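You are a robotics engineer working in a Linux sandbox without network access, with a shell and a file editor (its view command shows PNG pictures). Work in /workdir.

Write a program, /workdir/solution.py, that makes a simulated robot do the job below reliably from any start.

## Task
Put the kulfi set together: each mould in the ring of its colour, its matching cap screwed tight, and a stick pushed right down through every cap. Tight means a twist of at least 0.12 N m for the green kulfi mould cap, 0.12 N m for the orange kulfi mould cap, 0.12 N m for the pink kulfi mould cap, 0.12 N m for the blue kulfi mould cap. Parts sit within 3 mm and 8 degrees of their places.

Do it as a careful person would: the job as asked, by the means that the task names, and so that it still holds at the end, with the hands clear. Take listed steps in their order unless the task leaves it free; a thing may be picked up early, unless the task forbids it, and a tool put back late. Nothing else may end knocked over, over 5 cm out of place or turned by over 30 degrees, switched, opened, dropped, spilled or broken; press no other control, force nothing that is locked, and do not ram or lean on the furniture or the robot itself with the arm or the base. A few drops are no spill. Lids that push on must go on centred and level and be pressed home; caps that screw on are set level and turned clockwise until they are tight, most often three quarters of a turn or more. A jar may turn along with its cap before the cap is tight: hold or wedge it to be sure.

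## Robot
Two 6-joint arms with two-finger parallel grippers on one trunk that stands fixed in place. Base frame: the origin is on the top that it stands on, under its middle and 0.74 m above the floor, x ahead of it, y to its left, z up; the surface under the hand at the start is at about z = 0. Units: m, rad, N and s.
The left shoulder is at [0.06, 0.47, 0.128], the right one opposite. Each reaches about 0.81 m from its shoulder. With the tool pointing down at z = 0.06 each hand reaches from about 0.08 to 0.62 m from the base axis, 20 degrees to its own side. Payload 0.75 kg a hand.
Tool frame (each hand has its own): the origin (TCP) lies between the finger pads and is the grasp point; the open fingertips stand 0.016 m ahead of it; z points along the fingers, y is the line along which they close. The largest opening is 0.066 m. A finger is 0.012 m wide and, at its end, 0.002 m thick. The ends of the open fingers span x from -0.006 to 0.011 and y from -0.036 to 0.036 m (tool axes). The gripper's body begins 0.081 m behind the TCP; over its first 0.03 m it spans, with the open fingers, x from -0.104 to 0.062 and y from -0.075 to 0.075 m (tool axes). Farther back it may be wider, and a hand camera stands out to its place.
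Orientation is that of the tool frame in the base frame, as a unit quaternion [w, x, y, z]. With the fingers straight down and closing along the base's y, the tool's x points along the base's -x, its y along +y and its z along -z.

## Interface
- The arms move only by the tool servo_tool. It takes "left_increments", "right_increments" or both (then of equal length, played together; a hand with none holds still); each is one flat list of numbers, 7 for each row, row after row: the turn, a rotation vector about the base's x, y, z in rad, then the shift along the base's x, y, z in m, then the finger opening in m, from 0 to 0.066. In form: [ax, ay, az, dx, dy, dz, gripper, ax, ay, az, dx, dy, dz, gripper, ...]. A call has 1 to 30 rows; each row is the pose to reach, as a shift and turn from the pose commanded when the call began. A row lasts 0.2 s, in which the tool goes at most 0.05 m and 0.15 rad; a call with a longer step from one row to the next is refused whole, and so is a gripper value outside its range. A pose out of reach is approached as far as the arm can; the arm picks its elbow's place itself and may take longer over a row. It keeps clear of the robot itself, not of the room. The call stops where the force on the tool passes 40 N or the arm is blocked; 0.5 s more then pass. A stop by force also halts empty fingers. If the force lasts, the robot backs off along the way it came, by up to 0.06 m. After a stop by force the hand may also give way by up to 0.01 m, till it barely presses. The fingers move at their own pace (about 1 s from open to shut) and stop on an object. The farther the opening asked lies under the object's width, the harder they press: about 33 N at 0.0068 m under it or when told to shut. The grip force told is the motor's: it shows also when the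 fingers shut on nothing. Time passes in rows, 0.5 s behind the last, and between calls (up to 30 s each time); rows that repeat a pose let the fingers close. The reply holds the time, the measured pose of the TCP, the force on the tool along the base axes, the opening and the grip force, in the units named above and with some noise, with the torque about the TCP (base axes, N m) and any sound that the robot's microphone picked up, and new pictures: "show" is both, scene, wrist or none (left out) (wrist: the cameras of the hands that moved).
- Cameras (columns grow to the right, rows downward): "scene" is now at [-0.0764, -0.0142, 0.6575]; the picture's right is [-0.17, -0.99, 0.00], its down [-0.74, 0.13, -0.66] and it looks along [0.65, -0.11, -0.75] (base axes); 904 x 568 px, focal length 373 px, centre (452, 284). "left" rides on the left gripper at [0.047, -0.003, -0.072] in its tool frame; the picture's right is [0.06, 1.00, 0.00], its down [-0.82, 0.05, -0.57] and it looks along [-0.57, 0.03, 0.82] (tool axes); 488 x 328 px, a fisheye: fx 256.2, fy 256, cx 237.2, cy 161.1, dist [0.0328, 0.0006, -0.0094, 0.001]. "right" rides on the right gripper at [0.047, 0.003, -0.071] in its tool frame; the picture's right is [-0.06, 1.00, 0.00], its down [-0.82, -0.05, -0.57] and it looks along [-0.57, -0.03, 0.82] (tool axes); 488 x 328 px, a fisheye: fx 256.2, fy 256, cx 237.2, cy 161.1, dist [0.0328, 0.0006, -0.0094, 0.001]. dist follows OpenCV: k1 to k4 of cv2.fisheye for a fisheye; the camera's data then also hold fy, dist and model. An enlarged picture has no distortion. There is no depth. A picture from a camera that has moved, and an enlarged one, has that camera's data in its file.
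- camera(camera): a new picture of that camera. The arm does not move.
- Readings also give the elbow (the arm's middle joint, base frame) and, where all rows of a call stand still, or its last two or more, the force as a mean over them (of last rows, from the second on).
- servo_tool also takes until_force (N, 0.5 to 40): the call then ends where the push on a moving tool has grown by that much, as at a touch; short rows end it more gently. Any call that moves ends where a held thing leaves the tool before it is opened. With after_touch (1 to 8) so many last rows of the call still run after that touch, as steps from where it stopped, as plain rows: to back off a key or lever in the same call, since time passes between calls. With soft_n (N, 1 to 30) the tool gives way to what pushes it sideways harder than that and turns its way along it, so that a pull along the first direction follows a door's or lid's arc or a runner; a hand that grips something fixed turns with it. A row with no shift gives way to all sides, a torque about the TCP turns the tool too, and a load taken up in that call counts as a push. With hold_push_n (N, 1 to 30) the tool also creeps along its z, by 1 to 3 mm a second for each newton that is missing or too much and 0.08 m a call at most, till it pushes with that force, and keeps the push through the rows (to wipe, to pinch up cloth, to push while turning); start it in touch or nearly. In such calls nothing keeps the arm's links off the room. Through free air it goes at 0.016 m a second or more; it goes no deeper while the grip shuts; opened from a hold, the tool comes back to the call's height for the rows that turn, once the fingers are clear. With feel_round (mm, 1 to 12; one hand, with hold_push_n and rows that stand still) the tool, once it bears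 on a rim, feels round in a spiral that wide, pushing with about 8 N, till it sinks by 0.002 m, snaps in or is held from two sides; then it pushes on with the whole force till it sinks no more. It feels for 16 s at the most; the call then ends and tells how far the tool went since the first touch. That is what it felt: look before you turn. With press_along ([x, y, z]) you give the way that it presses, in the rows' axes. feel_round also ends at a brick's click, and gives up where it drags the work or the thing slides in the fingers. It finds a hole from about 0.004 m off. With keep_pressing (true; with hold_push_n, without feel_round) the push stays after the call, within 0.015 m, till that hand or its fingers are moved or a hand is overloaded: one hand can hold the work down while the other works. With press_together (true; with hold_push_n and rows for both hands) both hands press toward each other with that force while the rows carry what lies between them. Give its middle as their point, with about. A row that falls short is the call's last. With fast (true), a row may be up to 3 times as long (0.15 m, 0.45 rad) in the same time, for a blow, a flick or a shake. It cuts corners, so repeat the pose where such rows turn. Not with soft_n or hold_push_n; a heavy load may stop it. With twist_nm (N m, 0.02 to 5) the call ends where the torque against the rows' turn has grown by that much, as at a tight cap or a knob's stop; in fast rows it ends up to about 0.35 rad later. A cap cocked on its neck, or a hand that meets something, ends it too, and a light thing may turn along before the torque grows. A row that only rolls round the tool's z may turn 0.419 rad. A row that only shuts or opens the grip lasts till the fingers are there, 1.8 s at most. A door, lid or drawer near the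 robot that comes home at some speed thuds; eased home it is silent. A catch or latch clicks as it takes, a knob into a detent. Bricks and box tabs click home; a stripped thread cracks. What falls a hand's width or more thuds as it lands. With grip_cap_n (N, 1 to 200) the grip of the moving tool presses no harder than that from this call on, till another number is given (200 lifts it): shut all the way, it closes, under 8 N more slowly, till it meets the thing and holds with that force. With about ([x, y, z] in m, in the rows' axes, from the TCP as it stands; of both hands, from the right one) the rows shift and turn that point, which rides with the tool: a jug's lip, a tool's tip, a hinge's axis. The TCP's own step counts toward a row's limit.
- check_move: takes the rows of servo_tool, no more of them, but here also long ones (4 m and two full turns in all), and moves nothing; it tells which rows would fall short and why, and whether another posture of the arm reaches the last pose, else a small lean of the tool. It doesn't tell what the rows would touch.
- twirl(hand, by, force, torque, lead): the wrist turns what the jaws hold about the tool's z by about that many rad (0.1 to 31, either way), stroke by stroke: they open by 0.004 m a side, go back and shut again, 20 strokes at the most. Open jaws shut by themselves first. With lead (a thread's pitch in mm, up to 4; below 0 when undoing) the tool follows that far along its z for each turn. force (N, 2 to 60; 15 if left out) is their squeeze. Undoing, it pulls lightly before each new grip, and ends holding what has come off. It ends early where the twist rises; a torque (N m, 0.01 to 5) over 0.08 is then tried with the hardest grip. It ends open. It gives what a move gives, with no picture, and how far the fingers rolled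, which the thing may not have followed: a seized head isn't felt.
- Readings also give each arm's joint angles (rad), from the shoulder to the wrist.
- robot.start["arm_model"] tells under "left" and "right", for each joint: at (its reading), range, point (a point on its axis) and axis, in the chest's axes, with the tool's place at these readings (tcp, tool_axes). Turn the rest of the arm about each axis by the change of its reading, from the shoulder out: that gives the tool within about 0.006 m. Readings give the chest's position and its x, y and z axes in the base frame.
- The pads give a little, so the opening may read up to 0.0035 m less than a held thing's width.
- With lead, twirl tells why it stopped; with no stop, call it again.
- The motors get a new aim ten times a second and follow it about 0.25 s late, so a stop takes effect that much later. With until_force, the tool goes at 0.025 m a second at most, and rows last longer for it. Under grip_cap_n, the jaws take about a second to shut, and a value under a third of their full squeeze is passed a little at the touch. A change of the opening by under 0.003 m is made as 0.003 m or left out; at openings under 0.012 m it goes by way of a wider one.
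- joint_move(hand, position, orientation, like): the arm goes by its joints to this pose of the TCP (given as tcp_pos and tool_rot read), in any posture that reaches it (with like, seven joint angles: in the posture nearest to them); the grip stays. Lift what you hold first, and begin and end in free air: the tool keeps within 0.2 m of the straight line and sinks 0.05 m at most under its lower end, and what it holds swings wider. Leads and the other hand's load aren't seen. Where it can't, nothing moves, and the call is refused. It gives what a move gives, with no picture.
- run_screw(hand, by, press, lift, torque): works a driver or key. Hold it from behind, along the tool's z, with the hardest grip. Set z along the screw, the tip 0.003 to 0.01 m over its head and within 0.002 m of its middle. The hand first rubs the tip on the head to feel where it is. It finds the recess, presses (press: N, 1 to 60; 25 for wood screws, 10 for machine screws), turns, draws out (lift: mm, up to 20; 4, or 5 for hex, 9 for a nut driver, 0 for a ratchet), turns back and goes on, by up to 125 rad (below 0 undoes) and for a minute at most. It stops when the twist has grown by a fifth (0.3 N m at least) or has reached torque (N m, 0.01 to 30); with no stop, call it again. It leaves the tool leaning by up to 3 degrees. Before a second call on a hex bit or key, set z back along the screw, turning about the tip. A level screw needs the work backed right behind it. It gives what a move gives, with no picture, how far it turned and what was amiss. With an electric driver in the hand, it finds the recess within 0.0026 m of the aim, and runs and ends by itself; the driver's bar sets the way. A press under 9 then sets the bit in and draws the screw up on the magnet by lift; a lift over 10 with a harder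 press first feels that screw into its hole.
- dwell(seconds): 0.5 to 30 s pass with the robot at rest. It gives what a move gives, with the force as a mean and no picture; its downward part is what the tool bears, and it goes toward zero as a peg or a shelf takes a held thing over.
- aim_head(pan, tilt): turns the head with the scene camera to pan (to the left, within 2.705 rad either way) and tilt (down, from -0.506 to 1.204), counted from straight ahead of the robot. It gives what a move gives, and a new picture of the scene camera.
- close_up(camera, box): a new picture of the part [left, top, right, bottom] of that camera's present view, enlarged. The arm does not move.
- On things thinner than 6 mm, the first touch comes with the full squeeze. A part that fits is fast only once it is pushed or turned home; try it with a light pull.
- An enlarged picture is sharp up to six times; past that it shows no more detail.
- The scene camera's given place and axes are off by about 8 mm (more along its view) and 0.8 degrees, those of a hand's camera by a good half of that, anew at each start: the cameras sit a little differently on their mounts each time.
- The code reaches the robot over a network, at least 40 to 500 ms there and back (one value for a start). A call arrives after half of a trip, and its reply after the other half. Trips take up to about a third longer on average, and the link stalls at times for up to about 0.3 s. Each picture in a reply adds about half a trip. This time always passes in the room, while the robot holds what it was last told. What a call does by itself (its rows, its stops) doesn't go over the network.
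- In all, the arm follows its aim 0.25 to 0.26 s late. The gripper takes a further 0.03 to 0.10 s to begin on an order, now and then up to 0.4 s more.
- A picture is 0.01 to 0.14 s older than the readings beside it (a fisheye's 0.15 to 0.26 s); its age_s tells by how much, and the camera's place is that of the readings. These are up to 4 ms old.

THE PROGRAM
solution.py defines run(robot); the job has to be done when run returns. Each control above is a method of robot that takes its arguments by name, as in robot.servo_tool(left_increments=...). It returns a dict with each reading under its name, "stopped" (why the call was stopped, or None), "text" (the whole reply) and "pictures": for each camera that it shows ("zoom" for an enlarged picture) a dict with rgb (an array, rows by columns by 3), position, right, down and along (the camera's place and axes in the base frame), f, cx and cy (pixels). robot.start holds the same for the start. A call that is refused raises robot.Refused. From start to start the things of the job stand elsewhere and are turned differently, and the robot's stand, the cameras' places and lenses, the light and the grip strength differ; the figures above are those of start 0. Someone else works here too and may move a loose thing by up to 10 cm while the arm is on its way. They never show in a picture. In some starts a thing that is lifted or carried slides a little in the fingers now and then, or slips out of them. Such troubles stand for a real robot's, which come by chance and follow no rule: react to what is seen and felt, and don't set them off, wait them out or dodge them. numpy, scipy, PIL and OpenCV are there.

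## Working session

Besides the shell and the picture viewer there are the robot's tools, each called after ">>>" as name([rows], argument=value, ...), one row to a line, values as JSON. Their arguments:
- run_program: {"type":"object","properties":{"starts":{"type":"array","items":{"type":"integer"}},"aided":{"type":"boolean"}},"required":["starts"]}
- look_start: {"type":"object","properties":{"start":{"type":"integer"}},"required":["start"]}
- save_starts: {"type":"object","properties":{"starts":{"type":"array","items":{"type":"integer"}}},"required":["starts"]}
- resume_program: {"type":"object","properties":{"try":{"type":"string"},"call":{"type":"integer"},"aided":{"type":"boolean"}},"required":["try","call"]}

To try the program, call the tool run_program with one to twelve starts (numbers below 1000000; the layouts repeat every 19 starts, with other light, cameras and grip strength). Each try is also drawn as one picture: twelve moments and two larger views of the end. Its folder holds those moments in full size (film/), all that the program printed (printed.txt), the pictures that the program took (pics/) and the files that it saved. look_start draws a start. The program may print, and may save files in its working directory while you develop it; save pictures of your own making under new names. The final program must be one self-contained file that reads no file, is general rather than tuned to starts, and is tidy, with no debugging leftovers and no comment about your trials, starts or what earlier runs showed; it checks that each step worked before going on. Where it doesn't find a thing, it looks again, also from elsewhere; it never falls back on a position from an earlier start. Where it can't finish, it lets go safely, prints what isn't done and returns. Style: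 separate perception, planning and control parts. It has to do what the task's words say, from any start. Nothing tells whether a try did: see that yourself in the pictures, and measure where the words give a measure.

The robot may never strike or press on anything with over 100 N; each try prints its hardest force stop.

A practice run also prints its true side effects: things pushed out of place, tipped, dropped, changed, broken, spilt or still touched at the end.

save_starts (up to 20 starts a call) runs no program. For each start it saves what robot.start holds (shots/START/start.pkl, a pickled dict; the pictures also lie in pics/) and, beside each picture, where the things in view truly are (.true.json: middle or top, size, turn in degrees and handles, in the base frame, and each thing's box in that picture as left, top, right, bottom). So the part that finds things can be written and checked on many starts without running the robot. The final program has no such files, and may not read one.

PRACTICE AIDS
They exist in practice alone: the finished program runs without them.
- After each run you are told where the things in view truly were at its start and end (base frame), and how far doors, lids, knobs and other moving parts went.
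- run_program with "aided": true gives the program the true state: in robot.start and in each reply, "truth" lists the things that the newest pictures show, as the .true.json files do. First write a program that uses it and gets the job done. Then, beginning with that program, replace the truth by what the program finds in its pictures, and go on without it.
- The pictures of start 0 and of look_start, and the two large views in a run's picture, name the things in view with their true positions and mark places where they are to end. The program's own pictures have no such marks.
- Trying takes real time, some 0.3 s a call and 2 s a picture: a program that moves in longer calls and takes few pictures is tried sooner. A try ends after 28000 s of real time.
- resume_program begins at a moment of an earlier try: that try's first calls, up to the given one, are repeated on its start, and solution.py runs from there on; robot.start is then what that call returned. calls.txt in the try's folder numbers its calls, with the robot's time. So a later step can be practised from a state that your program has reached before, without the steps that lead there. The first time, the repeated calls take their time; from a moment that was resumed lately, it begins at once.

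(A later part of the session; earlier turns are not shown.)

```bash
cd /workdir && cat src/10_geometry.py src/20_view.py
```

```text
import copy
import itertools
import math
from collections import Counter, namedtuple

import cv2
import numpy as np
from scipy.ndimage import map_coordinates
from scipy.optimize import least_squares
from scipy.spatial.transform import Rotation

# ======================================================================================
# Geometry and the measures of the set (metres, radians, newtons)
# ======================================================================================

X, Y, UP = np.eye(3)
LEVEL = X + Y
KINDS, COLOURS = ("mould", "cap", "stick"), ("green", "orange", "pink", "blue")
HUES = {"green": 112, "orange": 25, "pink": 333, "blue": 218, "wood": 36}


def turn(vector):
    return Rotation.from_rotvec(vector).as_matrix()


def turn_vector(matrix):
    return Rotation.from_matrix(matrix).as_rotvec()


def unit(v):
    return v / (np.linalg.norm(v, axis=-1, keepdims=True) + 1e-12)


def length(v):
    return float(np.linalg.norm(v))


def angle(a, b):
    return math.acos(np.clip(unit(a) @ unit(b), -1, 1))


def swing(a, b):
    """The shortest turn that takes direction a to direction b."""
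    normal = np.cross(unit(a), unit(b))
    if length(normal) < 1e-6:
        normal = np.cross(a, Y if abs(unit(a)[1]) < 0.9 else X)
    return turn(unit(normal) * angle(a, b))


class Pose:
    """A place p and an orientation R."""

    def __init__(self, p=(0, 0, 0), R=np.eye(3)):
        self.p, self.R = np.array(p, float), np.array(R, float)

    def __matmul__(self, other):
        if isinstance(other, Pose):
            return Pose(self.p + self.R @ other.p, self.R @ other.R)
        return np.asarray(other) @ self.R.T + self.p

    def __add__(self, shift):
        return Pose(self.p + shift, self.R)

    @property
    def axis(self):
        return self.R[:, 2]

    def inverse(self):
        return Pose(-self.R.T @ self.p, self.R.T)

    def nudged(self, step):
        """Shifted by step[:3] and turned about its own origin by step[3:]."""
        return Pose(self.p + step[:3], turn(step[3:]) @ self.R)

    def step_to(self, other):
        return np.r_[other.p - self.p, turn_vector(other.R @ self.R.T)]


def yawed(yaw, pitch=0.0, roll=0.0):
    """A turn about z, then about the new y, then about the new z."""
    (a, b), (c, d), (e, f) = ((math.cos(t), math.sin(t)) for t in (yaw, pitch, roll))
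    return np.array([[a * c * e - b * f, -a * c * f - b * e, a * d],
                     [b * c * e + a * f, a * e - b * c * f, b * d],
                     [-d * e, d * f, c]])


def along(point, axis):
    """The pose at a point whose z lies along the axis and whose y is level."""
    return Pose(point, yawed(math.atan2(axis[1], axis[0]), angle(axis, UP)))


# A solid of revolution is a list of cone pieces (radius, height, radius, height) along its z.
# Each part's origin is at its lower end, and its z points up, as it sits in the finished set.
MOULD = [(0.0098, 0, 0.0189, 0.058), (0.0235, 0.058, 0.0235, 0.0608), (0.0213, 0.0608, 0.0213, 0.0917),
         (0.0219, 0.0917, 0.0219, 0.102)]
CAP = [(0.0257, 0, 0.0257, 0.0135), (0.0257, 0.0135, 0.025, 0.0142), (0.0071, 0.0142, 0.0071, 0.0205)]
STICK_LENGTH = 0.145
STICK = [(0.003, 0, 0.003, STICK_LENGTH)]
SOLIDS = {"mould": MOULD, "cap": CAP, "stick": STICK}
BULK = {"mould": 0.059, "cap": 0.008, "stick": 0.0725}
HOME_HEIGHT = {"mould": 0.010, "cap": 0.101, "stick": 0.013}
STICK_DEPTH = 0.1085
CAP_TOP, BOSS_TOP, BOSS_HOLE, MOUTH, MOUTH_HOLE = 0.0142, 0.0205, 0.005, 0.102, 0.0203
RING, RING_HOLE = [(0.0325, 0, 0.0325, 0)], [(0.0247, 0, 0.0247, 0)]
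STAND_TOP, STAND_GYRATION, RING_PITCH, RING_SLACK, STICK_TOP = 0.068, 0.11, 0.08, 0.012, 0.151
BLOCK_SIDES = (0.15, 0.052)
LEAFLET_WIDTH, LEAFLET_HEIGHT, LEAFLET_FOOT = 0.42, 0.265, 0.0965
TABLE = np.array([[-0.1, -0.66], [0.75, 0.62]])


def ring_offset(colour):
    return X * RING_PITCH * (COLOURS.index(colour) - 1.5)


def resting_poses(kind):
    """The ways in which a part can rest on the table, the usual one first."""
    if kind == "cap":
        return [Pose(), Pose(UP * 0.0205, yawed(0, math.pi))]
    height, slope = {"mould": (0.0235, 0.1), "stick": (0.003, 0)}[kind]
    lying = [Pose(UP * height, yawed(yaw, math.pi / 2 - slope)) @ Pose(-UP * BULK[kind])
             for yaw in np.arange(12) * math.pi / 6]
    return lying if kind == "stick" else [Pose(UP * 0.102, yawed(0, math.pi))] + lying


def on_table(points):
    return np.all((points[..., :2] > TABLE[0]) & (points[..., :2] < TABLE[1]), axis=-1)


class Setback(Exception):
    """A step did not go as planned; the message says what was seen or felt."""


class Thing:
    """A mould, a cap or a stick."""

    def __init__(self, kind, colour, pose, solid=None):
        self.kind, self.colour, self.pose, self.solid = kind, colour, pose, solid or SOLIDS[kind]
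        self.tight = False

    def __str__(self):
        return self.kind if self.kind == "stick" else f"{self.colour} {self.kind}"

    @property
    def middle(self):
        return self.pose @ (UP * BULK[self.kind])

    @property
    def lying(self):
        return abs(self.pose.axis[2]) < 0.6

    def at(self, pose):
        return Thing(self.kind, self.colour, pose, self.solid)

    def serves(self, kind, colour):
        """Whether this is such a part for the ring of that colour; any stick will do."""
        return self.kind == kind and self.colour in (colour, "wood")

# ======================================================================================
# Perception: cameras, outlines and model fits
# ======================================================================================


def squared_up(axes):
    u, _, vt = np.linalg.svd(np.array(axes).T)
    return u @ vt


def stated_pose(picture):
    return Pose(picture["position"], squared_up([picture["right"], picture["down"], picture["along"]]))


class View:
    """A white-balanced picture together with the model of the camera that took it."""

    def __init__(self, picture, pose, cast=1.0):
        self.pose = pose
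        self.rgb = cv2.GaussianBlur((picture["rgb"] / 255.0 / cast).astype(np.float32), (0, 0), 0.7)
        self.hsv = cv2.cvtColor(self.rgb, cv2.COLOR_RGB2HSV)
        self.size = np.array(self.rgb.shape[1::-1])
        self.focal = np.array([picture["f"], picture.get("fy", picture["f"])])
        self.centre = np.array([picture["cx"], picture["cy"]]) - 0.5
        self.fisheye = np.array(picture["dist"]) if picture.get("model") == "fisheye" else None
        self._edges = {}

    def _bend(self, t):
        return t * (1 + sum(k * t ** (2 * i + 2) for i, k in enumerate(self.fisheye)))

    def project(self, points):
        c = self.pose.inverse() @ points
        if self.fisheye is None:
            flat = c[..., :2] / np.maximum(c[..., 2:], 1e-3)
        else:
            off_axis = np.arctan2(np.linalg.norm(c[..., :2], axis=-1, keepdims=True), c[..., 2:])
            flat = unit(c[..., :2]) * self._bend(np.minimum(off_axis, 1.5))
        return flat * self.focal + self.centre

    def rays(self, pixels):
        flat = (np.asarray(pixels, float) - self.centre) / self.focal
        if self.fisheye is None:
            rays = np.concatenate([flat, np.ones_like(flat[..., :1])], -1)
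        else:
            t = radius = np.linalg.norm(flat, axis=-1, keepdims=True)
            for _ in range(6):
                t = t - (self._bend(t) - radius)
            rays = np.concatenate([unit(flat) * np.sin(t), np.cos(t)], -1)
        return unit(rays) @ self.pose.R.T

    def on_level(self, pixels, z):
        """Where the rays through these pixels meet the level z (far away if they don't)."""
        rays = self.rays(pixels)
        return self.pose.p + rays * (z - self.pose.p[2]) / np.minimum(rays[..., 2:], -1e-3)

    def shows(self, points, margin=0):
        pixels = self.project(points)
        return np.all((pixels >= margin) & (pixels <= self.size - 1 - margin), axis=-1)

    def box_around(self, points):
        """The part of the picture to enlarge so as to see these points."""
        pixels = np.clip(self.project(points), 0, self.size)
        shape = self.size if self.fisheye is None else np.full(2, self.size[1])
        size = shape * np.clip(((np.ptp(pixels, axis=0) + 12) / shape).max(), 0.2, 1)
        corner = np.clip((pixels.min(0) + pixels.max(0) - size) / 2, 0, self.size - size)
        return [int(v) for v in (*corner, *(corner + size))]

    def mask(self, colour):
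        hue, saturation, value = np.moveaxis(self.hsv, -1, 0)
        off = np.abs((hue - HUES[colour] + 180) % 360 - 180)
        spread, least, most = {"green": (35, 0.25, 1), "orange": (16, 0.56, 1), "pink": (20, 0.27, 1),
                               "blue": (20, 0.33, 1), "wood": (9, 0.24, 0.6)}[colour]
        chosen = (off < spread) & (saturation > least) & (saturation <= most) & (saturation * value > 0.07)
        return cv2.morphologyEx(chosen.astype(np.uint8), cv2.MORPH_OPEN, np.ones((2, 2), np.uint8))

    def edges(self, colour):
        """Rays through the borders of a colour's patches, and the outward normals there."""
        if colour not in self._edges:
            self._edges[colour] = self._find_edges(colour)
        return self._edges[colour]

    def _find_edges(self, colour):
        pixels, normals = [np.zeros((0, 2))], [np.zeros((0, 2))]
        for contour in cv2.findContours(self.mask(colour), cv2.RETR_LIST, cv2.CHAIN_APPROX_NONE)[0]:
            line = contour[:, 0].astype(float)
            if len(line) >= 16:
                tangent = unit(np.roll(line, -3, 0) - np.roll(line, 3, 0))
                pixels.append(line)
                normals.append(tangent[:, ::-1] * [-1, 1])
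        pixels, normals = np.concatenate(pixels), np.concatenate(normals)
        inside = np.all((pixels > 3) & (pixels < self.size - 4), axis=1)
        pixels, normals = pixels[inside][:30000], normals[inside][:30000]
        if len(pixels):
            pixels = self._sharpen(colour, pixels, normals)
        rays = self.rays(pixels)
        return rays, unit(self.rays(pixels + normals) - rays)

    def _sharpen(self, colour, pixels, normals):
        """Move edge pixels to where the colour's strength falls fastest."""
        pure = cv2.cvtColor(np.float32([[[HUES[colour], 1, 1]]]), cv2.COLOR_HSV2RGB)[0, 0]
        strength = self.rgb @ (pure - pure.mean())
        steps = np.arange(-3, 4.5, 0.5)
        probes = (pixels[:, None] + normals[:, None] * steps[:, None]).astype(np.float32)
        profile = cv2.remap(strength, probes[..., 0], probes[..., 1], cv2.INTER_LINEAR)
        fall = np.maximum(-np.diff(profile, axis=1), 0)
        weight = np.maximum(fall - 0.5 * fall.max(1, keepdims=True), 0) + 1e-9
        return pixels + normals * (weight @ (steps[1:] - 0.25) / weight.sum(1))[:, None]

    def silhouette(self, solid, pose):
        picture = np.zeros(self.size[::-1], np.uint8)
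        for piece in solid:
            pixels = np.clip(self.project(pose @ rim_points([piece])), -2000, 3000)
            cv2.fillConvexPoly(picture, cv2.convexHull(np.int32(pixels * 8)), 1, shift=3)
        return picture


def rim_points(solid, count=24):
    a = np.linspace(0, 2 * math.pi, count, endpoint=False)
    circle = np.stack([np.cos(a), np.sin(a), 0 * a], -1)
    return np.concatenate([circle * r + UP * h for r, h in np.reshape(solid, (-1, 2))])


def outline_gap(eye, rays, solid, pose):
    """How far rays pass outside a solid's outline, with the outline's normal and point there."""
    axis, index = pose.axis, np.arange(len(rays))
    cos = rays @ axis
    upward = unit(axis - cos[:, None] * rays + 1e-9)
    sideways = np.cross(rays, upward)
    sideways *= np.where(sideways @ (eye - pose.p) < 0, -1, 1)[:, None]
    u, v, sin, cos = (a[:, None] for a in (sideways @ (eye - pose.p), upward @ (eye - pose.p), upward @ axis, cos))
    gaps, normals, points = [], [], []
    for r0, h0, r1, h1 in solid:
        bearing = np.zeros(len(rays))
        for span in math.pi / 2 / 6.0 ** np.arange(4):
            tried = bearing[:, None] + span * np.linspace(-1, 1, 13)
            nu, nv = np.cos(tried), np.sin(tried)
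            width = np.hypot(nu, cos * nv)
            gap = u * nu + v * nv - np.maximum(h0 * sin * nv + r0 * width, h1 * sin * nv + r1 * width)
            bearing = tried[index, gap.argmax(1)]
        normal = sideways * np.cos(bearing)[:, None] + upward * np.sin(bearing)[:, None]
        radial, tangent = unit(normal - np.outer(normal @ axis, axis)), np.cross(rays, normal)
        first, edge = pose.p + h0 * axis + r0 * radial, (h1 - h0) * axis + (r1 - r0) * radial
        share = ((eye - first) * tangent).sum(1) / ((edge * tangent).sum(1) + 1e-12)
        gaps.append(gap.max(1))
        normals.append(normal)
        points.append(first + np.clip(share, 0, 1)[:, None] * edge)
    nearest = np.argmin(gaps, 0)
    return tuple(np.array(a)[nearest, index] for a in (gaps, normals, points))


class Part:
    """A solid of one colour within a rigid model; a hole has the colour outside it."""

    def __init__(self, colour, solid, place=Pose(), hole=False):
        self.colour, self.solid, self.place, self.sign = colour, solid, place, -1 if hole else 1

    def misfit(self, view, rays, outward, pose):
        gap, normal, point = outline_gap(view.pose.p, rays, self.solid, pose @ self.place)
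        facing = self.sign * (normal * outward).sum(1) > 0.6
        return np.where(facing, gap, 1.0), normal, point


class Fit:
    """Fits a rigid model of coloured parts to the colour edges in one or more views.

    `loose` gives the spread of the guess in shift and turn along `axes`; `gate` how far from
    the guessed outline an edge may lie. `support` is the matched length of outline.
    """

    def __init__(self, views, parts, guess, loose, gate, axes=np.eye(3)):
        self.pose, self.support, self.information = guess, 0.0, np.zeros((6, 6))
        sets = [s for view in views for part in parts for s in self._nearby(view, part, gate)]
        if not sets:
            return
        fine = max(0.0003, min(pixel for *_, pixel, _ in sets))
        both = np.kron(np.eye(2), axes)
        prior = both / np.square(loose) @ both.T
        for scale in np.r_[np.geomspace(max(gate, fine), fine, 9), fine, fine, fine]:
            information, pull, self.support = np.zeros((6, 6)), np.zeros(6), 0.0
            for view, part, rays, outward, pixel, stride in sets:
                gap, normal, point = part.misfit(view, rays, outward, self.pose)
                width = 2 * max(scale, pixel)
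                weight = np.maximum(1 - (gap / width) ** 2, 0) ** 2
                self.support += (np.abs(gap) < width / 2).sum() * pixel * stride
                slope = np.c_[normal, np.cross(point - self.pose.p, normal)]
                weighted = slope.T * weight * min(1.0, pixel * stride / 0.002) / (width / 4) ** 2
                information += weighted @ slope
                pull += weighted @ gap
            step = np.linalg.solve(information + prior, pull + prior @ self.pose.step_to(guess))
            self.pose, self.information = self.pose.nudged(step), information

    def _nearby(self, view, part, gate):
        rays, outward = view.edges(part.colour)
        rims = self.pose @ part.place @ rim_points(part.solid, 4)
        middle = rims.mean(0)
        miss = np.linalg.norm(np.cross(rays, middle - view.pose.p), axis=1)
        near = np.flatnonzero(miss < np.linalg.norm(rims - middle, axis=1).max() + 2 * gate)
        stride = 1 + len(near) // 400
        near = near[::stride]
        if len(near) > 5:
            yield view, part, rays[near], outward[near], length(middle - view.pose.p) / view.focal[0], stride


def spread(shift, height, tilt, spin=1e-3):
    return np.array([shift, shift, height, tilt, tilt, spin])


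def stand_parts(origin=0.0):
    places = {colour: Pose(ring_offset(colour) - origin) for colour in COLOURS}
    return [Part(c, solid, places[c], solid is RING_HOLE) for c in COLOURS for solid in (RING, RING_HOLE)]


def colour_cast(picture):
    """The tint that a camera gives to the grey of the table and the white of the stand."""
    pixels = picture["rgb"][::3, ::3].reshape(-1, 3) + 1.0
    level = pixels.mean(1)
    pixels = pixels[(level > 0.6 * np.median(level)) & (pixels.max(1) < 245)]
    return np.median(pixels / pixels.mean(1, keepdims=True), 0)
```

```bash
cd /workdir && cat src/30_find.py src/35_calibrate.py
```

```text
# ======================================================================================
# Perception: finding the things
# ======================================================================================


def sample(view, image, points, order=0):
    """The picture's values at these points of the room (nan outside it)."""
    return map_coordinates(image, np.moveaxis(view.project(points), -1, 0)[::-1], float, order, cval=np.nan)


def level_grid(xs, ys):
    return np.stack(np.meshgrid(xs, ys, [0.0]), -1).reshape(-1, 1, 3)


def patches(view, mask, level, least, most):
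    """The connected patches over the table whose area (m^2, at that level) is in range."""
    count, labels, stats, middles = cv2.connectedComponentsWithStats(mask)
    for i in range(1, count):
        point = view.on_level(middles[i], level)
        area = stats[i, cv2.CC_STAT_AREA] * (length(point - view.pose.p) / view.focal[0]) ** 2
        if least < area < most and on_table(point):
            yield middles[i], labels == i


def find_stand(view):
    """The middle of the stand's top, with x along its rings, or None."""
    masks = {c: view.mask(c) for c in COLOURS}
    spots = [(c, view.on_level(middle, STAND_TOP)) for c in COLOURS
             for middle, _ in patches(view, masks[c], STAND_TOP, 4e-4, 8e-3)]
    paint, margin = rim_points([(0.0286, 0, 0.0286, 0)], 12), rim_points([(0.039, 0, 0.039, 0)], 12)
    ranked = []
    for (c0, p0), (c1, p1) in itertools.combinations(spots, 2):
        pitch = ring_offset(c1)[0] - ring_offset(c0)[0]
        if c0 != c1 and abs(length(p1 - p0) - pitch) < 0.02:
            R = yawed(math.atan2(p1[1] - p0[1], p1[0] - p0[0]))
            guess = Pose((p0 + p1 - R @ (ring_offset(c0) + ring_offset(c1))) / 2, R)
            score = sum(np.nansum(sample(view, masks[c], guess @ (paint + ring_offset(c))))
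                        - np.nansum(sample(view, masks[c], guess @ (margin + ring_offset(c)))) for c in COLOURS)
            ranked.append((score, guess))
    ranked.sort(key=lambda entry: -entry[0])
    fits = [Fit([view], stand_parts(), guess, spread(0.02, 0.004, 0.01, 0.1), 0.015) for _, guess in ranked[:3]]
    best = max(fits, key=lambda fit: fit.support, default=None)
    if not best or best.support < 0.3:
        return None
    middle, heading = view.on_level(view.project(best.pose.p), STAND_TOP), best.pose.R[:, 0]
    return Pose(middle, yawed(math.atan2(heading[1], heading[0])))


def hidden(view, colour):
    """Where the robot or a thing of another colour is in the way."""
    dark = view.hsv[..., 2] < 0.45 * np.median(view.hsv[::8, ::8, 2])
    return (dark | (view.hsv[..., 1] > 0.3)) & (view.mask(colour) == 0)


def likeness(view, thing, patch):
    """How well a thing's silhouette matches a patch; what other things hide counts for little."""
    silhouette = view.silhouette(thing.solid, thing.pose) > 0
    missing = silhouette & ~patch
    excused = 0.6 * np.count_nonzero(missing & hidden(view, thing.colour))
    return np.count_nonzero(patch & silhouette) / (np.count_nonzero(patch | silhouette) - excused)


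def refit(views, thing, loose, gate, pivot=None, axes=np.eye(3)):
    """The thing as it is seen near where it is expected, and the length of outline matched."""
    pivot = Pose(UP * (BULK[thing.kind] if pivot is None else pivot))
    fit = Fit(views, [Part(thing.colour, thing.solid, pivot.inverse())], thing.pose @ pivot, loose, gate, axes)
    return thing.at(fit.pose @ pivot.inverse()), fit.support


def confirm(views, thing, loose, gate, pivot=None, axes=np.eye(3)):
    """The pose in which a thing is seen near where it is expected, or None if it isn't there."""
    seen, support = refit(views, thing, loose, gate, pivot, axes)
    view = views[0]
    silhouette = view.silhouette(seen.solid, seen.pose) > 0
    shown = np.count_nonzero(silhouette & (view.mask(thing.colour) > 0))
    visible = np.count_nonzero(silhouette & ~hidden(view, thing.colour))
    return seen.pose if support > 0.025 and shown > 0.7 * visible else None


def confirm_ring(view, stand, colour):
    """How far from its expected place a ring of the stand is seen, or None if it isn't there."""
    guess = stand @ Pose(ring_offset(colour))
    fit = Fit([view], stand_parts(ring_offset(colour)), guess, spread(0.01, 0.002, 1e-4, 0.01), 0.008)
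    paint = fit.pose @ rim_points([(0.0286, 0, 0.0286, 0)], 24)
    shown, covered = (np.nansum(sample(view, image, paint)) for image in (view.mask(colour), hidden(view, colour) * 1))
    return fit.pose.p - guess.p if fit.support > 0.045 and shown > 0.8 * (view.shows(paint).sum() - covered) else None


def find_opening(view, guess, radius, within=0.009):
    """The middle of a level, round opening near a guess (a lit rim round a hollow), or None."""
    steps = np.arange(-within, within, 0.0002)
    middles, circle = guess + level_grid(steps, steps), rim_points([(1, 0, 1, 0)])[:24]
    brightness, scores = view.rgb.mean(2), []
    for size in radius + np.array([-0.0004, 0, 0.0004]):
        rim, hollow = (sample(view, brightness, middles + circle * (size + way * 0.0007), 1) for way in (1, -1))
        scores.append(np.nansum(np.tanh(2 * (rim - hollow) / (rim + hollow + 0.02)), axis=1) / len(circle))
    scores = np.max(scores, 0)
    return middles[scores.argmax(), 0] if scores.max() > 0.22 else None


def find_stick_ends(view, stick):
    """The pose of a held stick from where its two ends are seen, or None.

    The hand's camera looks almost along the stick, so its sides alone say little about its tip.
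    """
    eye, radius, span = view.pose.p, STICK[0][0], STICK_LENGTH
    first = unit(stick.pose.p - eye)
    second = unit(stick.pose.axis - (stick.pose.axis @ first) * first)
    reach = angle(first, stick.pose @ (UP * span) - eye)
    angles = np.arange(-0.12, reach + 0.25, 0.0005)
    rays = np.outer(np.cos(angles), first) + np.outer(np.sin(angles), second)
    colours = np.stack([sample(view, view.rgb[..., k], eye + rays, 1) for k in range(3)], -1) + 0.004
    tints = colours / colours.sum(1, keepdims=True)
    off = np.linalg.norm(tints - np.nanmedian(tints[(angles > 0.15 * reach) & (angles < 0.6 * reach)], 0), axis=1)
    evidence = np.cumsum(np.nan_to_num(np.maximum(0.095 - off, -0.05), nan=-0.05))
    last = np.argmax(evidence - np.minimum.accumulate(evidence))
    ends = []
    for index, inward, guess in ((evidence[:last + 1].argmin(), 1, 0), (last, -1, span)):
        sight = stick.pose @ (UP * guess) - eye
        bearing = angles[index] + inward * radius * abs(unit(sight) @ stick.pose.axis) / length(sight)
        ends.append(first * math.cos(bearing) + second * math.sin(bearing))
    across = np.cross(np.cross(first, second), stick.pose.axis)
    top = ends[1] * ((stick.pose.p - eye) @ across) / (ends[1] @ across)
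    aside = length(np.cross(top, ends[0]))
    tip = ends[0] * (top @ ends[0] + math.sqrt(max(span ** 2 - aside ** 2, 0)))
    pose = Pose(eye + tip, swing(stick.pose.axis, top - tip) @ stick.pose.R)
    return pose if length(pose.p - stick.pose.p) < 0.025 else None


def resting_spread(thing):
    """How a thing that rests on the table may differ from a guess."""
    if thing.lying:
        return spread(0.015, 0.001, 0.04, 0.3)
    return spread(0.006 if thing.kind == "stick" else 0.015, 0.001, 0.004)


def short_of_top(view, thing):
    """The guess to fit from: a fit draws a standing stick's outline out to its top, but not back to it."""
    if thing.kind != "stick" or thing.lying:
        return thing
    return thing.at(thing.pose + unit((view.pose.p - thing.middle) * LEVEL) * 0.007)


def unexplained(view, colour, known):
    """The mask of a colour, less the silhouettes of the known things."""
    mask = view.mask(colour)
    for thing in known:
        if thing.colour == colour:
            mask = mask & (1 - cv2.dilate(view.silhouette(thing.solid, thing.pose), np.ones((5, 5), np.uint8)))
    return mask


def find_loose(view, colour, known):
    """The mould and the cap of a colour, if they rest on the table."""
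    found = {}
    for middle, patch in patches(view, unexplained(view, colour, known), 0.02, 6e-4, 8e-3):
        readings = []
        for kind in ("mould", "cap"):
            rests = [Thing(kind, colour, pose) for pose in resting_poses(kind)]
            usual, *others = [r.at(r.pose + (view.on_level(middle, r.middle[2]) - r.middle)) for r in rests]
            for guess in [usual] + sorted(others, key=lambda other: -likeness(view, other, patch))[:2]:
                thing = refit([view], guess, resting_spread(guess), 0.012)[0]
                readings.append((likeness(view, thing, patch) - 0.04 * (guess is not usual), thing))
        score, thing = max(readings, key=lambda entry: entry[0])
        if score > max(0.62, found.get(thing.kind, (0,))[0]):
            found[thing.kind] = score, thing
    return [thing for _, thing in found.values()]


def long_axis(points):
    """The pose of the smallest rectangle round points on the table, x along it, and its sides."""
    corners = cv2.boxPoints(cv2.minAreaRect(np.float32(points[:, :2])))
    short, long = sorted(np.diff(corners[:3], axis=0), key=length)
    return Pose([*corners.mean(0), 0], yawed(math.atan2(long[1], long[0]))), length(long), length(short)


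def find_block(view):
    """The middle of the footprint of the brown block that holds the sticks, or None."""
    hue, saturation, _ = np.moveaxis(view.hsv, -1, 0)
    brown = ((np.abs(hue - 22) < 9) & (saturation > 0.33) & (saturation < 0.66)).astype(np.uint8)
    brown = cv2.morphologyEx(brown, cv2.MORPH_OPEN, np.ones((3, 3), np.uint8))
    brown = cv2.morphologyEx(brown, cv2.MORPH_CLOSE, np.ones((7, 7), np.uint8))
    for middle, patch in patches(view, brown, 0.02, 0.003, 0.02):
        filled = cv2.fillConvexPoly(0 * brown, cv2.convexHull(cv2.findNonZero(patch.astype(np.uint8))), 1)
        steps = np.arange(-0.11, 0.11, 0.002)
        feet = view.on_level(middle, 0.02) * LEVEL + level_grid(steps, steps)
        feet = feet[np.all(sample(view, filled, feet + np.outer([0.002, 0.034], UP)) == 1, axis=1), 0]
        if len(feet) > 500 and not (patch[[0, -1]].any() or patch[:, [0, -1]].any()):
            place, *sides = long_axis(feet)
            if np.allclose(sides, BLOCK_SIDES, rtol=0.2):
                return place
    return None


def find_standing_sticks(view, block):
    """The sticks that stand in the block."""
    wood = cv2.dilate(view.mask("wood"), np.ones((3, 3), np.uint8))
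    feet = block @ level_grid(np.arange(-0.08, 0.08, 0.002), np.arange(-0.024, 0.025, 0.002))

    def share(heights):
        return np.nan_to_num(sample(view, wood, feet + np.outer(heights, UP))).mean(1)

    score = share(np.linspace(0.04, 0.147, 24)) + 0.5 * share(np.linspace(0.135, 0.149, 6))
    score -= 0.7 * share(np.linspace(0.155, 0.17, 6)) + 0.2 * share(np.linspace(0.015, 0.03, 6))
    sticks = []
    while score.max() > 0.95 and len(sticks) < len(COLOURS):
        foot = feet[score.argmax(), 0]
        guess = short_of_top(view, Thing("stick", "wood", Pose(foot + UP * (STICK_TOP - STICK_LENGTH))))
        sticks.append(refit([view], guess, spread(0.008, 0.0005, 0.02), 0.006, pivot=0)[0])
        sight = unit((foot - view.pose.p) * LEVEL)
        score[np.abs(np.cross(sight, feet[:, 0] - foot)[:, 2]) < 0.012] = 0
    return sticks


def find_lying_sticks(view, known):
    """The sticks that lie on the table."""
    sticks = []
    for _, patch in patches(view, unexplained(view, "wood", known), 0.003, 2.5e-4, 2e-3):
        place, long, short = long_axis(view.on_level(np.argwhere(patch)[:, ::-1], 0.003))
        if 0.6 * STICK_LENGTH < long < 1.15 * STICK_LENGTH and short < 0.014:
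            sticks.append(Thing("stick", "wood", place @ resting_poses("stick")[0]))
    return sticks


def find_stick_top(view, hole):
    """How far above the hole of a cap the wood of a stick reaches."""
    heights, side = np.arange(0.008, STICK_LENGTH, 0.001), unit(np.cross(UP, hole - view.pose.p))
    fan = hole + heights[:, None, None] * (UP + np.outer(np.linspace(-0.09, 0.09, 7), side))
    wood = np.nan_to_num(sample(view, view.mask("wood"), fan)).max(1)
    return heights[np.cumsum(wood - 0.5).argmax()]


def find_stack(view, colour, mould, cap):
    """For each kind of part that a ring holds, its shift from its home as it is seen; None if unclear.

    `mould` and `cap` are the home poses at that ring.
    """
    mouth, hole, home = mould @ (UP * MOUTH), cap @ (UP * BOSS_TOP), np.zeros(3)
    if np.nanmean(sample(view, view.mask(colour), mouth + rim_points([(0.012, 0, 0.016, 0)]))) < 0.6:
        return {}
    stick = find_stick_top(view, hole)
    if stick > 0.025:
        return {"mould": home, "cap": home, "stick": UP * max(stick - 0.003 - (STICK_LENGTH - STICK_DEPTH), 0)}
    seen = find_opening(view, mouth, MOUTH_HOLE)
    if seen is not None:
        return {"mould": seen - mouth}
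    seen = find_opening(view, hole, BOSS_HOLE)
    return None if seen is None else {"mould": home, "cap": seen - hole}


def find_leaflet(view, stand):
    """The middle of the leaflet's footprint, with x pointing away from its reader."""
    light = cv2.blur(view.rgb.min(2), (3, 3))
    corners = stand @ (np.array(list(itertools.product((-0.18, 0.18), (-0.06, 0.06), (-STAND_TOP, 0)))))
    cv2.fillConvexPoly(light, cv2.convexHull(np.int32(view.project(corners))), float("nan"))
    slope = np.array([LEAFLET_FOOT, 0, LEAFLET_HEIGHT])
    foot = np.outer(np.linspace(-0.48, 0.48, 20) * LEAFLET_WIDTH, Y) - X * LEAFLET_FOOT
    side = np.outer(np.linspace(0.03, 0.8, 10), slope) - X * LEAFLET_FOOT
    inner, outer = ([foot + slope * 0.03 * s] + [side + Y * k * (LEAFLET_WIDTH / 2 - 0.008 * s) for k in (-1, 1)]
                    for s in (1, -1))
    grid = level_grid(np.arange(0.3, 0.8, 0.008), np.arange(-0.4, 0.4, 0.008))
    best = (-np.inf, None)
    for yaw in np.radians(np.arange(-30, 31, 3)):
        inside, outside = (sample(view, light, grid + np.concatenate(p) @ yawed(yaw).T) for p in (inner, outer))
        score = np.nansum(np.clip((inside - outside) / (inside + outside + 1e-6), -0.2, 0.2), axis=1)
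        if score.max() > best[0]:
            best = score.max(), Pose(grid[score.argmax(), 0], yawed(yaw))
    return best[1] if best[0] > 2.5 else None


def find_fingertips(views):
    """Pixels of the outer corners of the two open fingertips, from views of one hand's camera.

    The fingers are what stays dark while the background changes.
    """
    value = cv2.resize(np.max([v.hsv[..., 2] for v in views], 0), None, fx=4, fy=4, interpolation=cv2.INTER_CUBIC)
    height, width = value.shape
    corners = []
    for side, left in ((-1, 0), (1, width // 2)):
        half = value[:, left:left + width // 2]
        dark, light = np.percentile(half[height // 6:2 * height // 3], [12, 50])
        _, labels, stats, _ = cv2.connectedComponentsWithStats((half < dark + 0.4 * (light - dark)).astype(np.uint8))
        rows, columns = np.nonzero(labels == 1 + stats[1:, cv2.CC_STAT_AREA].argmax())
        forward = -side * 0.5 * columns - 0.87 * rows
        tip = forward > forward.max() - 2
        corners.append((np.array([columns[tip].mean() + left, rows[tip].mean()]) + 0.5) / 4 - 0.5)
    return np.array(corners)


class Sighting:
    """The stand as one camera saw it; `joints` are the readings of that camera's arm."""

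    def __init__(self, camera, view, fit, joints=None):
        self.camera, self.joints, self.stand = camera, joints, view.pose.inverse() @ fit.pose
        covariance = np.linalg.inv(fit.information + np.eye(6) * 100) + np.diag(np.repeat([0.0003, 0.002], 3) ** 2)
        self.weight = np.linalg.inv(np.linalg.cholesky(covariance))


def calibrate(sightings, stand, scene_camera, hands):
    """Joint offsets and camera mounts that make all sightings agree on one level stand.

    `hands` gives for each arm its kinematics, its camera's stated mount and the rays (in the
    camera's axes) to its fingertips. Returns the stand, the correction of the scene camera
    and, for each arm, its joint offsets and its camera's mount.
    """
    def unpack(x):
        arms = {name: (x[9 + 12 * i:15 + 12 * i], mount.nudged(x[15 + 12 * i:21 + 12 * i]))
                for i, (name, (_, mount, _)) in enumerate(hands.items())}
        return stand.nudged(np.r_[x[:2], 0, 0, 0, x[2]]), Pose().nudged(x[3:9]), arms

    def residuals(x):
        level_stand, scene_mount, arms = unpack(x)
        out = [x / usual]
        for seen in sightings:
            if seen.camera == "scene":
                eye = scene_camera @ scene_mount
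            else:
                offsets, mount = arms[seen.camera]
                eye = hands[seen.camera][0].pose(seen.joints + offsets) @ mount
            out.append(seen.weight @ level_stand.step_to(eye @ seen.stand))
        for name, (_, _, rays) in hands.items():
            out.append(np.cross(arms[name][1].inverse() @ FINGER_CORNERS, rays).ravel() / 0.0003)
        return np.concatenate(out)

    joint_usual = [0.02, 0.008, 0.008, 0.05, 0.025, 0.04]
    usual = np.r_[0.1, 0.1, 0.3, [0.008] * 3, [0.01] * 3, np.tile(joint_usual + [0.005] * 3 + [0.005] * 3, len(hands))]
    rough = least_squares(residuals, 0 * usual, x_scale=usual)
    return unpack(least_squares(residuals, rough.x, x_scale=usual, loss="cauchy", f_scale=3).x)
```

```bash
cd /workdir && cat src/40_kinematics.py
```

```text
# ======================================================================================
# Planning: the arms and the room
# ======================================================================================

OPEN = 0.066
SHOULDER = np.eye(6)[1]
FINGERTIP = 0.016
FINGER_CORNERS = np.array([[0.0075, -0.0336, FINGERTIP], [0.0075, 0.0336, FINGERTIP]])


class Kinematics:
    """One arm's waist, shoulder, elbow, forearm roll, wrist pitch and wrist roll."""

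    UPPER_ARM, CROOK, FOREARM, HAND = math.hypot(0.0595, 0.3), math.atan2(0.0595, 0.3), 0.3, 0.2
    LOW = np.array([-2.9, -1.7, 0.48, -2.8, 0.2, -2.86])
    HIGH = np.array([2.9, 1.17, 2.95, 2.8, 2.08, 2.86])
    # The corners of the gripper's rail, and the room round the shoulder that they have to keep out of.
    RAIL = np.array([(x, y, -0.085) for x in (-0.025, 0.035) for y in (-0.075, 0.075)])
    BASE_AHEAD, BASE_ABOVE = 0.125, 0.08

    def __init__(self, side):
        self.side, self.shoulder = side, np.array([0.06, 0.47 * side, 0.128])

    def links(self, q):
        """The elbow, the wrist and the pose of the tool."""
        elbow = self.shoulder + yawed(q[0], q[1] + self.CROOK)[:, 2] * self.UPPER_ARM
        forearm = yawed(q[0], q[1] + q[2])
        wrist = elbow + forearm[:, 2] * self.FOREARM
        R = forearm @ yawed(*q[3:])
        return elbow, wrist, Pose(wrist + R[:, 2] * self.HAND, R)

    def pose(self, q):
        return self.links(q)[2]

    def joints(self, pose):
        wrist = pose.p - pose.axis * self.HAND - self.shoulder
        a, b = self.UPPER_ARM, self.FOREARM
        bend = math.acos(np.clip((wrist @ wrist - a * a - b * b) / (2 * a * b), -1, 1))
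        waist = math.atan2(wrist[1], wrist[0])
        upper = angle(wrist, UP) - math.atan2(b * math.sin(bend), a + b * math.cos(bend))
        M = yawed(waist, upper + bend).T @ pose.R
        return np.array([waist, upper - self.CROOK, bend + self.CROOK, math.atan2(M[1, 2], M[0, 2]),
                         angle(M[:, 2], UP), math.atan2(M[2, 1], -M[2, 0])])

    def solve(self, pose):
        """The joints for a pose, or None if it isn't comfortably within reach."""
        q = self.joints(pose)
        ahead, _, height = ((pose @ self.RAIL - self.shoulder) @ yawed(q[0])).T
        clear_of_base = np.all((ahead > self.BASE_AHEAD) | (height > self.BASE_ABOVE))
        return q if clear_of_base and np.all((q >= self.LOW) & (q <= self.HIGH)) else None

    def distance(self, point):
        return length((point - self.shoulder) * LEVEL)

    def outward(self, point):
        return unit((point - self.shoulder) * LEVEL)

    def facing(self, point, lean=0.0, roll=0.0):
        """The tool at a point, pointing down and leaning away from the shoulder."""
        heading = self.outward(point)
        return Pose(point, yawed(math.atan2(heading[1], heading[0]), math.pi - lean, roll))

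    def leaned(self, pose, pivot):
        """The pose, leaned outward about a point no more than it takes to reach it."""
        sideways = np.cross(self.outward(pivot), UP)
        for lean in np.radians(np.arange(0, 40, 0.5)):
            R = turn(sideways * lean)
            tilted = Pose(pivot + R @ (pose.p - pivot), R @ pose.R)
            q = self.joints(tilted)
            if q[2] >= self.LOW[2] and q[4] <= self.HIGH[4]:
                return tilted
        raise Setback("a place is out of reach")

    def jacobian(self, q, point):
        """How a point that rides with the tool moves with each joint."""
        return np.stack([(self.pose(q + 1e-5 * d) @ point - self.pose(q) @ point) / 1e-5 for d in np.eye(6)], 1)

    def rest(self):
        return self.joints(self.facing(np.array([0.29, 0.43 * self.side, 0.3]), 0.2))


# Bodies are rows of balls: x, y, z and radius.
HAND_BODY = np.array([(x, y, -0.094, 0.02) for x in (-0.016, 0.016) for y in (-0.058, -0.03, 0, 0.03, 0.058)]
                     + [(0.047, 0, -0.082, 0.019), (-0.06, 0, -0.115, 0.025), (-0.092, 0, -0.112, 0.03),
                        (-0.095, 0, -0.135, 0.03), (0, 0, -0.135, 0.042), (0, 0, -0.19, 0.04)])


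def finger_balls(opening):
    return np.array([(0.0025 + sx * (0.004 + 0.13 * s), sy * (opening / 2 + 0.002 + 0.25 * s),
                      FINGERTIP - 0.003 - s, 0.003 + 0.25 * s)
                     for s in (0, 0.008, 0.018, 0.03, 0.045, 0.062) for sx in (-1, 1) for sy in (-1, 1)])


def solid_balls(solid):
    return np.array([(0, 0, h0 + (h1 - h0) * f, r0 + (r1 - r0) * f) for r0, h0, r1, h1 in solid
                     for f in np.linspace(0, 1, 2 + int((h1 - h0) / 0.015))])


def placed(pose, balls):
    return np.c_[pose @ balls[:, :3], balls[:, 3]]


def hand_balls(opening, load=None):
    """The hand in tool axes; `load` is a Thing whose pose is given in those axes."""
    carried = [placed(load.pose, solid_balls(load.solid))] if load else []
    return np.concatenate([HAND_BODY, finger_balls(opening)] + carried)


def lowest(balls):
    return (balls[:, 2] - balls[:, 3]).min()


def arm_balls(kinematics, q, hand):
    elbow, wrist, tool = kinematics.links(q)
    crook = kinematics.shoulder + yawed(q[0], q[1])[:, 2] * kinematics.UPPER_ARM * math.cos(kinematics.CROOK)
    return np.concatenate([placed(tool, hand), np.c_[[*np.linspace(wrist, elbow, 6)[1:], crook], np.full(6, 0.04)]])


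def separation(a, b):
    return (np.linalg.norm(a[:, None, :3] - b[None, :, :3], axis=-1) - a[:, None, 3] - b[None, :, 3]).min()


class Obstacles:
    """Boxes with rounded upright edges, each as (pose, half sizes, rounding)."""

    def __init__(self, shapes):
        self.p = np.array([pose.p for pose, _, _ in shapes])
        self.R = np.array([pose.R for pose, _, _ in shapes])
        self.half = np.array([half for _, half, _ in shapes])[:, None]
        self.rounding = np.array([rounding for _, _, rounding in shapes])[:, None]

    def clearance(self, balls):
        out = np.abs((balls[None, :, :3] - self.p[:, None]) @ self.R) - self.half
        aside = np.linalg.norm(np.maximum(out[..., :2], 0), axis=-1) - self.rounding
        apart = np.hypot(np.maximum(aside, 0), np.maximum(out[..., 2], 0))
        return (apart + np.minimum(np.maximum(aside, out[..., 2]), 0) - balls[:, 3]).min()


def pillar(pose, radius, bottom, top):
    return pose @ Pose(UP * (bottom + top) / 2), (0, 0, (top - bottom) / 2), radius


class World:
    """What is known of the table: the stand, the leaflet, the stick block and the parts.

    `fitted` holds the parts that were put into the set, by kind and ring; `done` names those
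    of them that were checked to be home. `missed` are the tool's poses in grasps that failed.
    """

    def __init__(self):
        self.stand = self.origin = self.leaflet = self.block = None
        self.loose, self.fitted, self.done, self.missed = [], {}, set(), []

    def ring(self, colour):
        return self.stand @ ring_offset(colour)

    def home(self, kind, colour):
        """The pose of a part in the finished set."""
        return Pose(self.ring(colour) + UP * (HOME_HEIGHT[kind] - STAND_TOP))

    def move_stand(self, pose):
        """Note where the stand is now; what is fitted in it has gone along."""
        if not self.origin or length(pose.p - self.stand.p) > 0.05:
            self.origin = pose
        for thing in self.fitted.values():
            thing.pose = pose @ self.stand.inverse() @ thing.pose
        self.stand = pose

    def is_mirage(self, eye, thing):
        """Whether what looks like a part is a drawing on the leaflet or a bit of the stick block."""
        if self.leaflet:
            x, y, z = np.abs(self.leaflet.inverse() @ np.linspace(thing.middle, eye, 200)).T
            if np.any((y < LEAFLET_WIDTH / 2) & (x / LEAFLET_FOOT + z / LEAFLET_HEIGHT < 1)):
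                return True
        on_block = self.block and np.all(np.abs(self.block.inverse() @ thing.middle)[:2] < (0.085, 0.035))
        return bool(on_block) and thing.kind != "stick"

    def add(self, thing):
        """Note a loose part, unless it is known already or all of its kind are accounted for."""
        alike = [other for other in [*self.loose, *self.fitted.values()] if other.serves(thing.kind, thing.colour)]
        known = any(length(other.middle - thing.middle) < 0.02 for other in alike)
        if not known and len(alike) < (len(COLOURS) if thing.kind == "stick" else 1):
            self.loose.append(thing)

    def note_stack(self, colour, kinds):
        """Note which parts a ring holds."""
        for kind in KINDS:
            if kind in kinds:
                part = Thing(kind, "wood" if kind == "stick" else colour, self.home(kind, colour))
                self.fitted.setdefault((kind, colour), part)
            else:
                self.fitted.pop((kind, colour), None)
                self.done.discard((kind, colour))

    def has_failed_twice(self, tool):
        return sum(length(tool.p - miss.p) < 0.02 and angle(tool.axis, miss.axis) < 0.1 for miss in self.missed) > 1

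    def without(self, thing):
        rest = copy.copy(self)
        rest.loose = [other for other in self.loose if other is not thing]
        return rest

    def obstacles(self, without=(), stand=True, table=False, balls=()):
        shapes = [pillar(Pose(), 0.055, 0, 0.06), pillar(Pose(-X * 0.01), 0.035, 0, 0.7),
                  (Pose([0.3, TABLE[1, 1] + 0.1, 0.5]), (1, 0.1, 1), 0)]
        shapes += [pillar(Pose(ball[:3]), ball[3], -ball[3], ball[3]) for ball in balls]
        for side in (-1, 1):
            base = Pose([0.06, 0.47 * side, 0])
            shapes += [pillar(base, 0.11, 0, 0.015), pillar(base, 0.075, 0, 0.17)]
        if table:
            shapes.append((Pose(-UP), (2, 2, 1), 0))
        if stand and self.stand:
            shapes += [(self.stand + -UP * STAND_TOP / 2, (0.167, 0.042, STAND_TOP / 2), 0),
                       (self.stand + -UP * (STAND_TOP - 0.003), (0.176, 0.056, 0.003), 0)]
        if self.leaflet:
            slope = np.array([LEAFLET_FOOT, 0, LEAFLET_HEIGHT])
            for way in (0, math.pi):
                face = self.leaflet @ Pose(R=yawed(way)) @ along(slope / 2 - X * LEAFLET_FOOT, slope)
                shapes.append((face, (0.015, LEAFLET_WIDTH / 2 + 0.005, length(slope) / 2), 0))
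        if self.block:
            shapes.append((self.block + UP * 0.018, (0.077, 0.027, 0.018), 0))
        for thing in [*self.loose, *self.fitted.values()]:
            if thing not in without:
                shapes += [pillar(thing.pose, max(r0, r1), h0, h1) for r0, h0, r1, h1 in thing.solid]
        return Obstacles(shapes)


def plan_route(kinematics, obstacles, start, goal, hand):
    """Joint waypoints from start to goal that rise over whatever is in the way."""
    ends = [(kinematics.pose(q).p, obstacles.clearance(arm_balls(kinematics, q, hand))) for q in (start, goal)]

    def slack(q):
        here = kinematics.pose(q).p
        needed = min([0.04] + [clear - 0.004 + 0.25 * length(here - end) for end, clear in ends])
        return obstacles.clearance(arm_balls(kinematics, q, hand)) - needed

    def raised(q, height):
        """Lifted by the shoulder, and by the elbow once the upper arm would lean far back."""
        tool = kinematics.pose(q)
        rise, lever = max(height - lowest(placed(tool, hand)), 0), kinematics.distance(tool.p)
        shoulder = min(rise / lever, 0.7, max(q[1] + 0.2, 0))
        elbow = min((rise - shoulder * lever) / kinematics.FOREARM, 0.7) if shoulder < 0.7 else 0
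        lifted = q + [0, -shoulder, -elbow, 0, elbow * math.cos(q[3]), 0]
        return np.clip(lifted, np.minimum(q, kinematics.LOW), np.maximum(q, kinematics.HIGH))

    best = (-np.inf, None)
    for height in (0, 0.16, 0.2, 0.25, 0.31, 0.37):
        corners = [start, raised(start, height), raised(goal, height), goal]
        worst = min(slack(q) for a, b in zip(corners, corners[1:])
                    for q in np.linspace(a, b, 2 + int(np.abs(b - a) @ [20, 20, 12, 8, 8, 5])))
        best = max(best, (worst, corners[1:]), key=lambda entry: entry[0])
        if worst >= 0:
            break
    return best[1]
```

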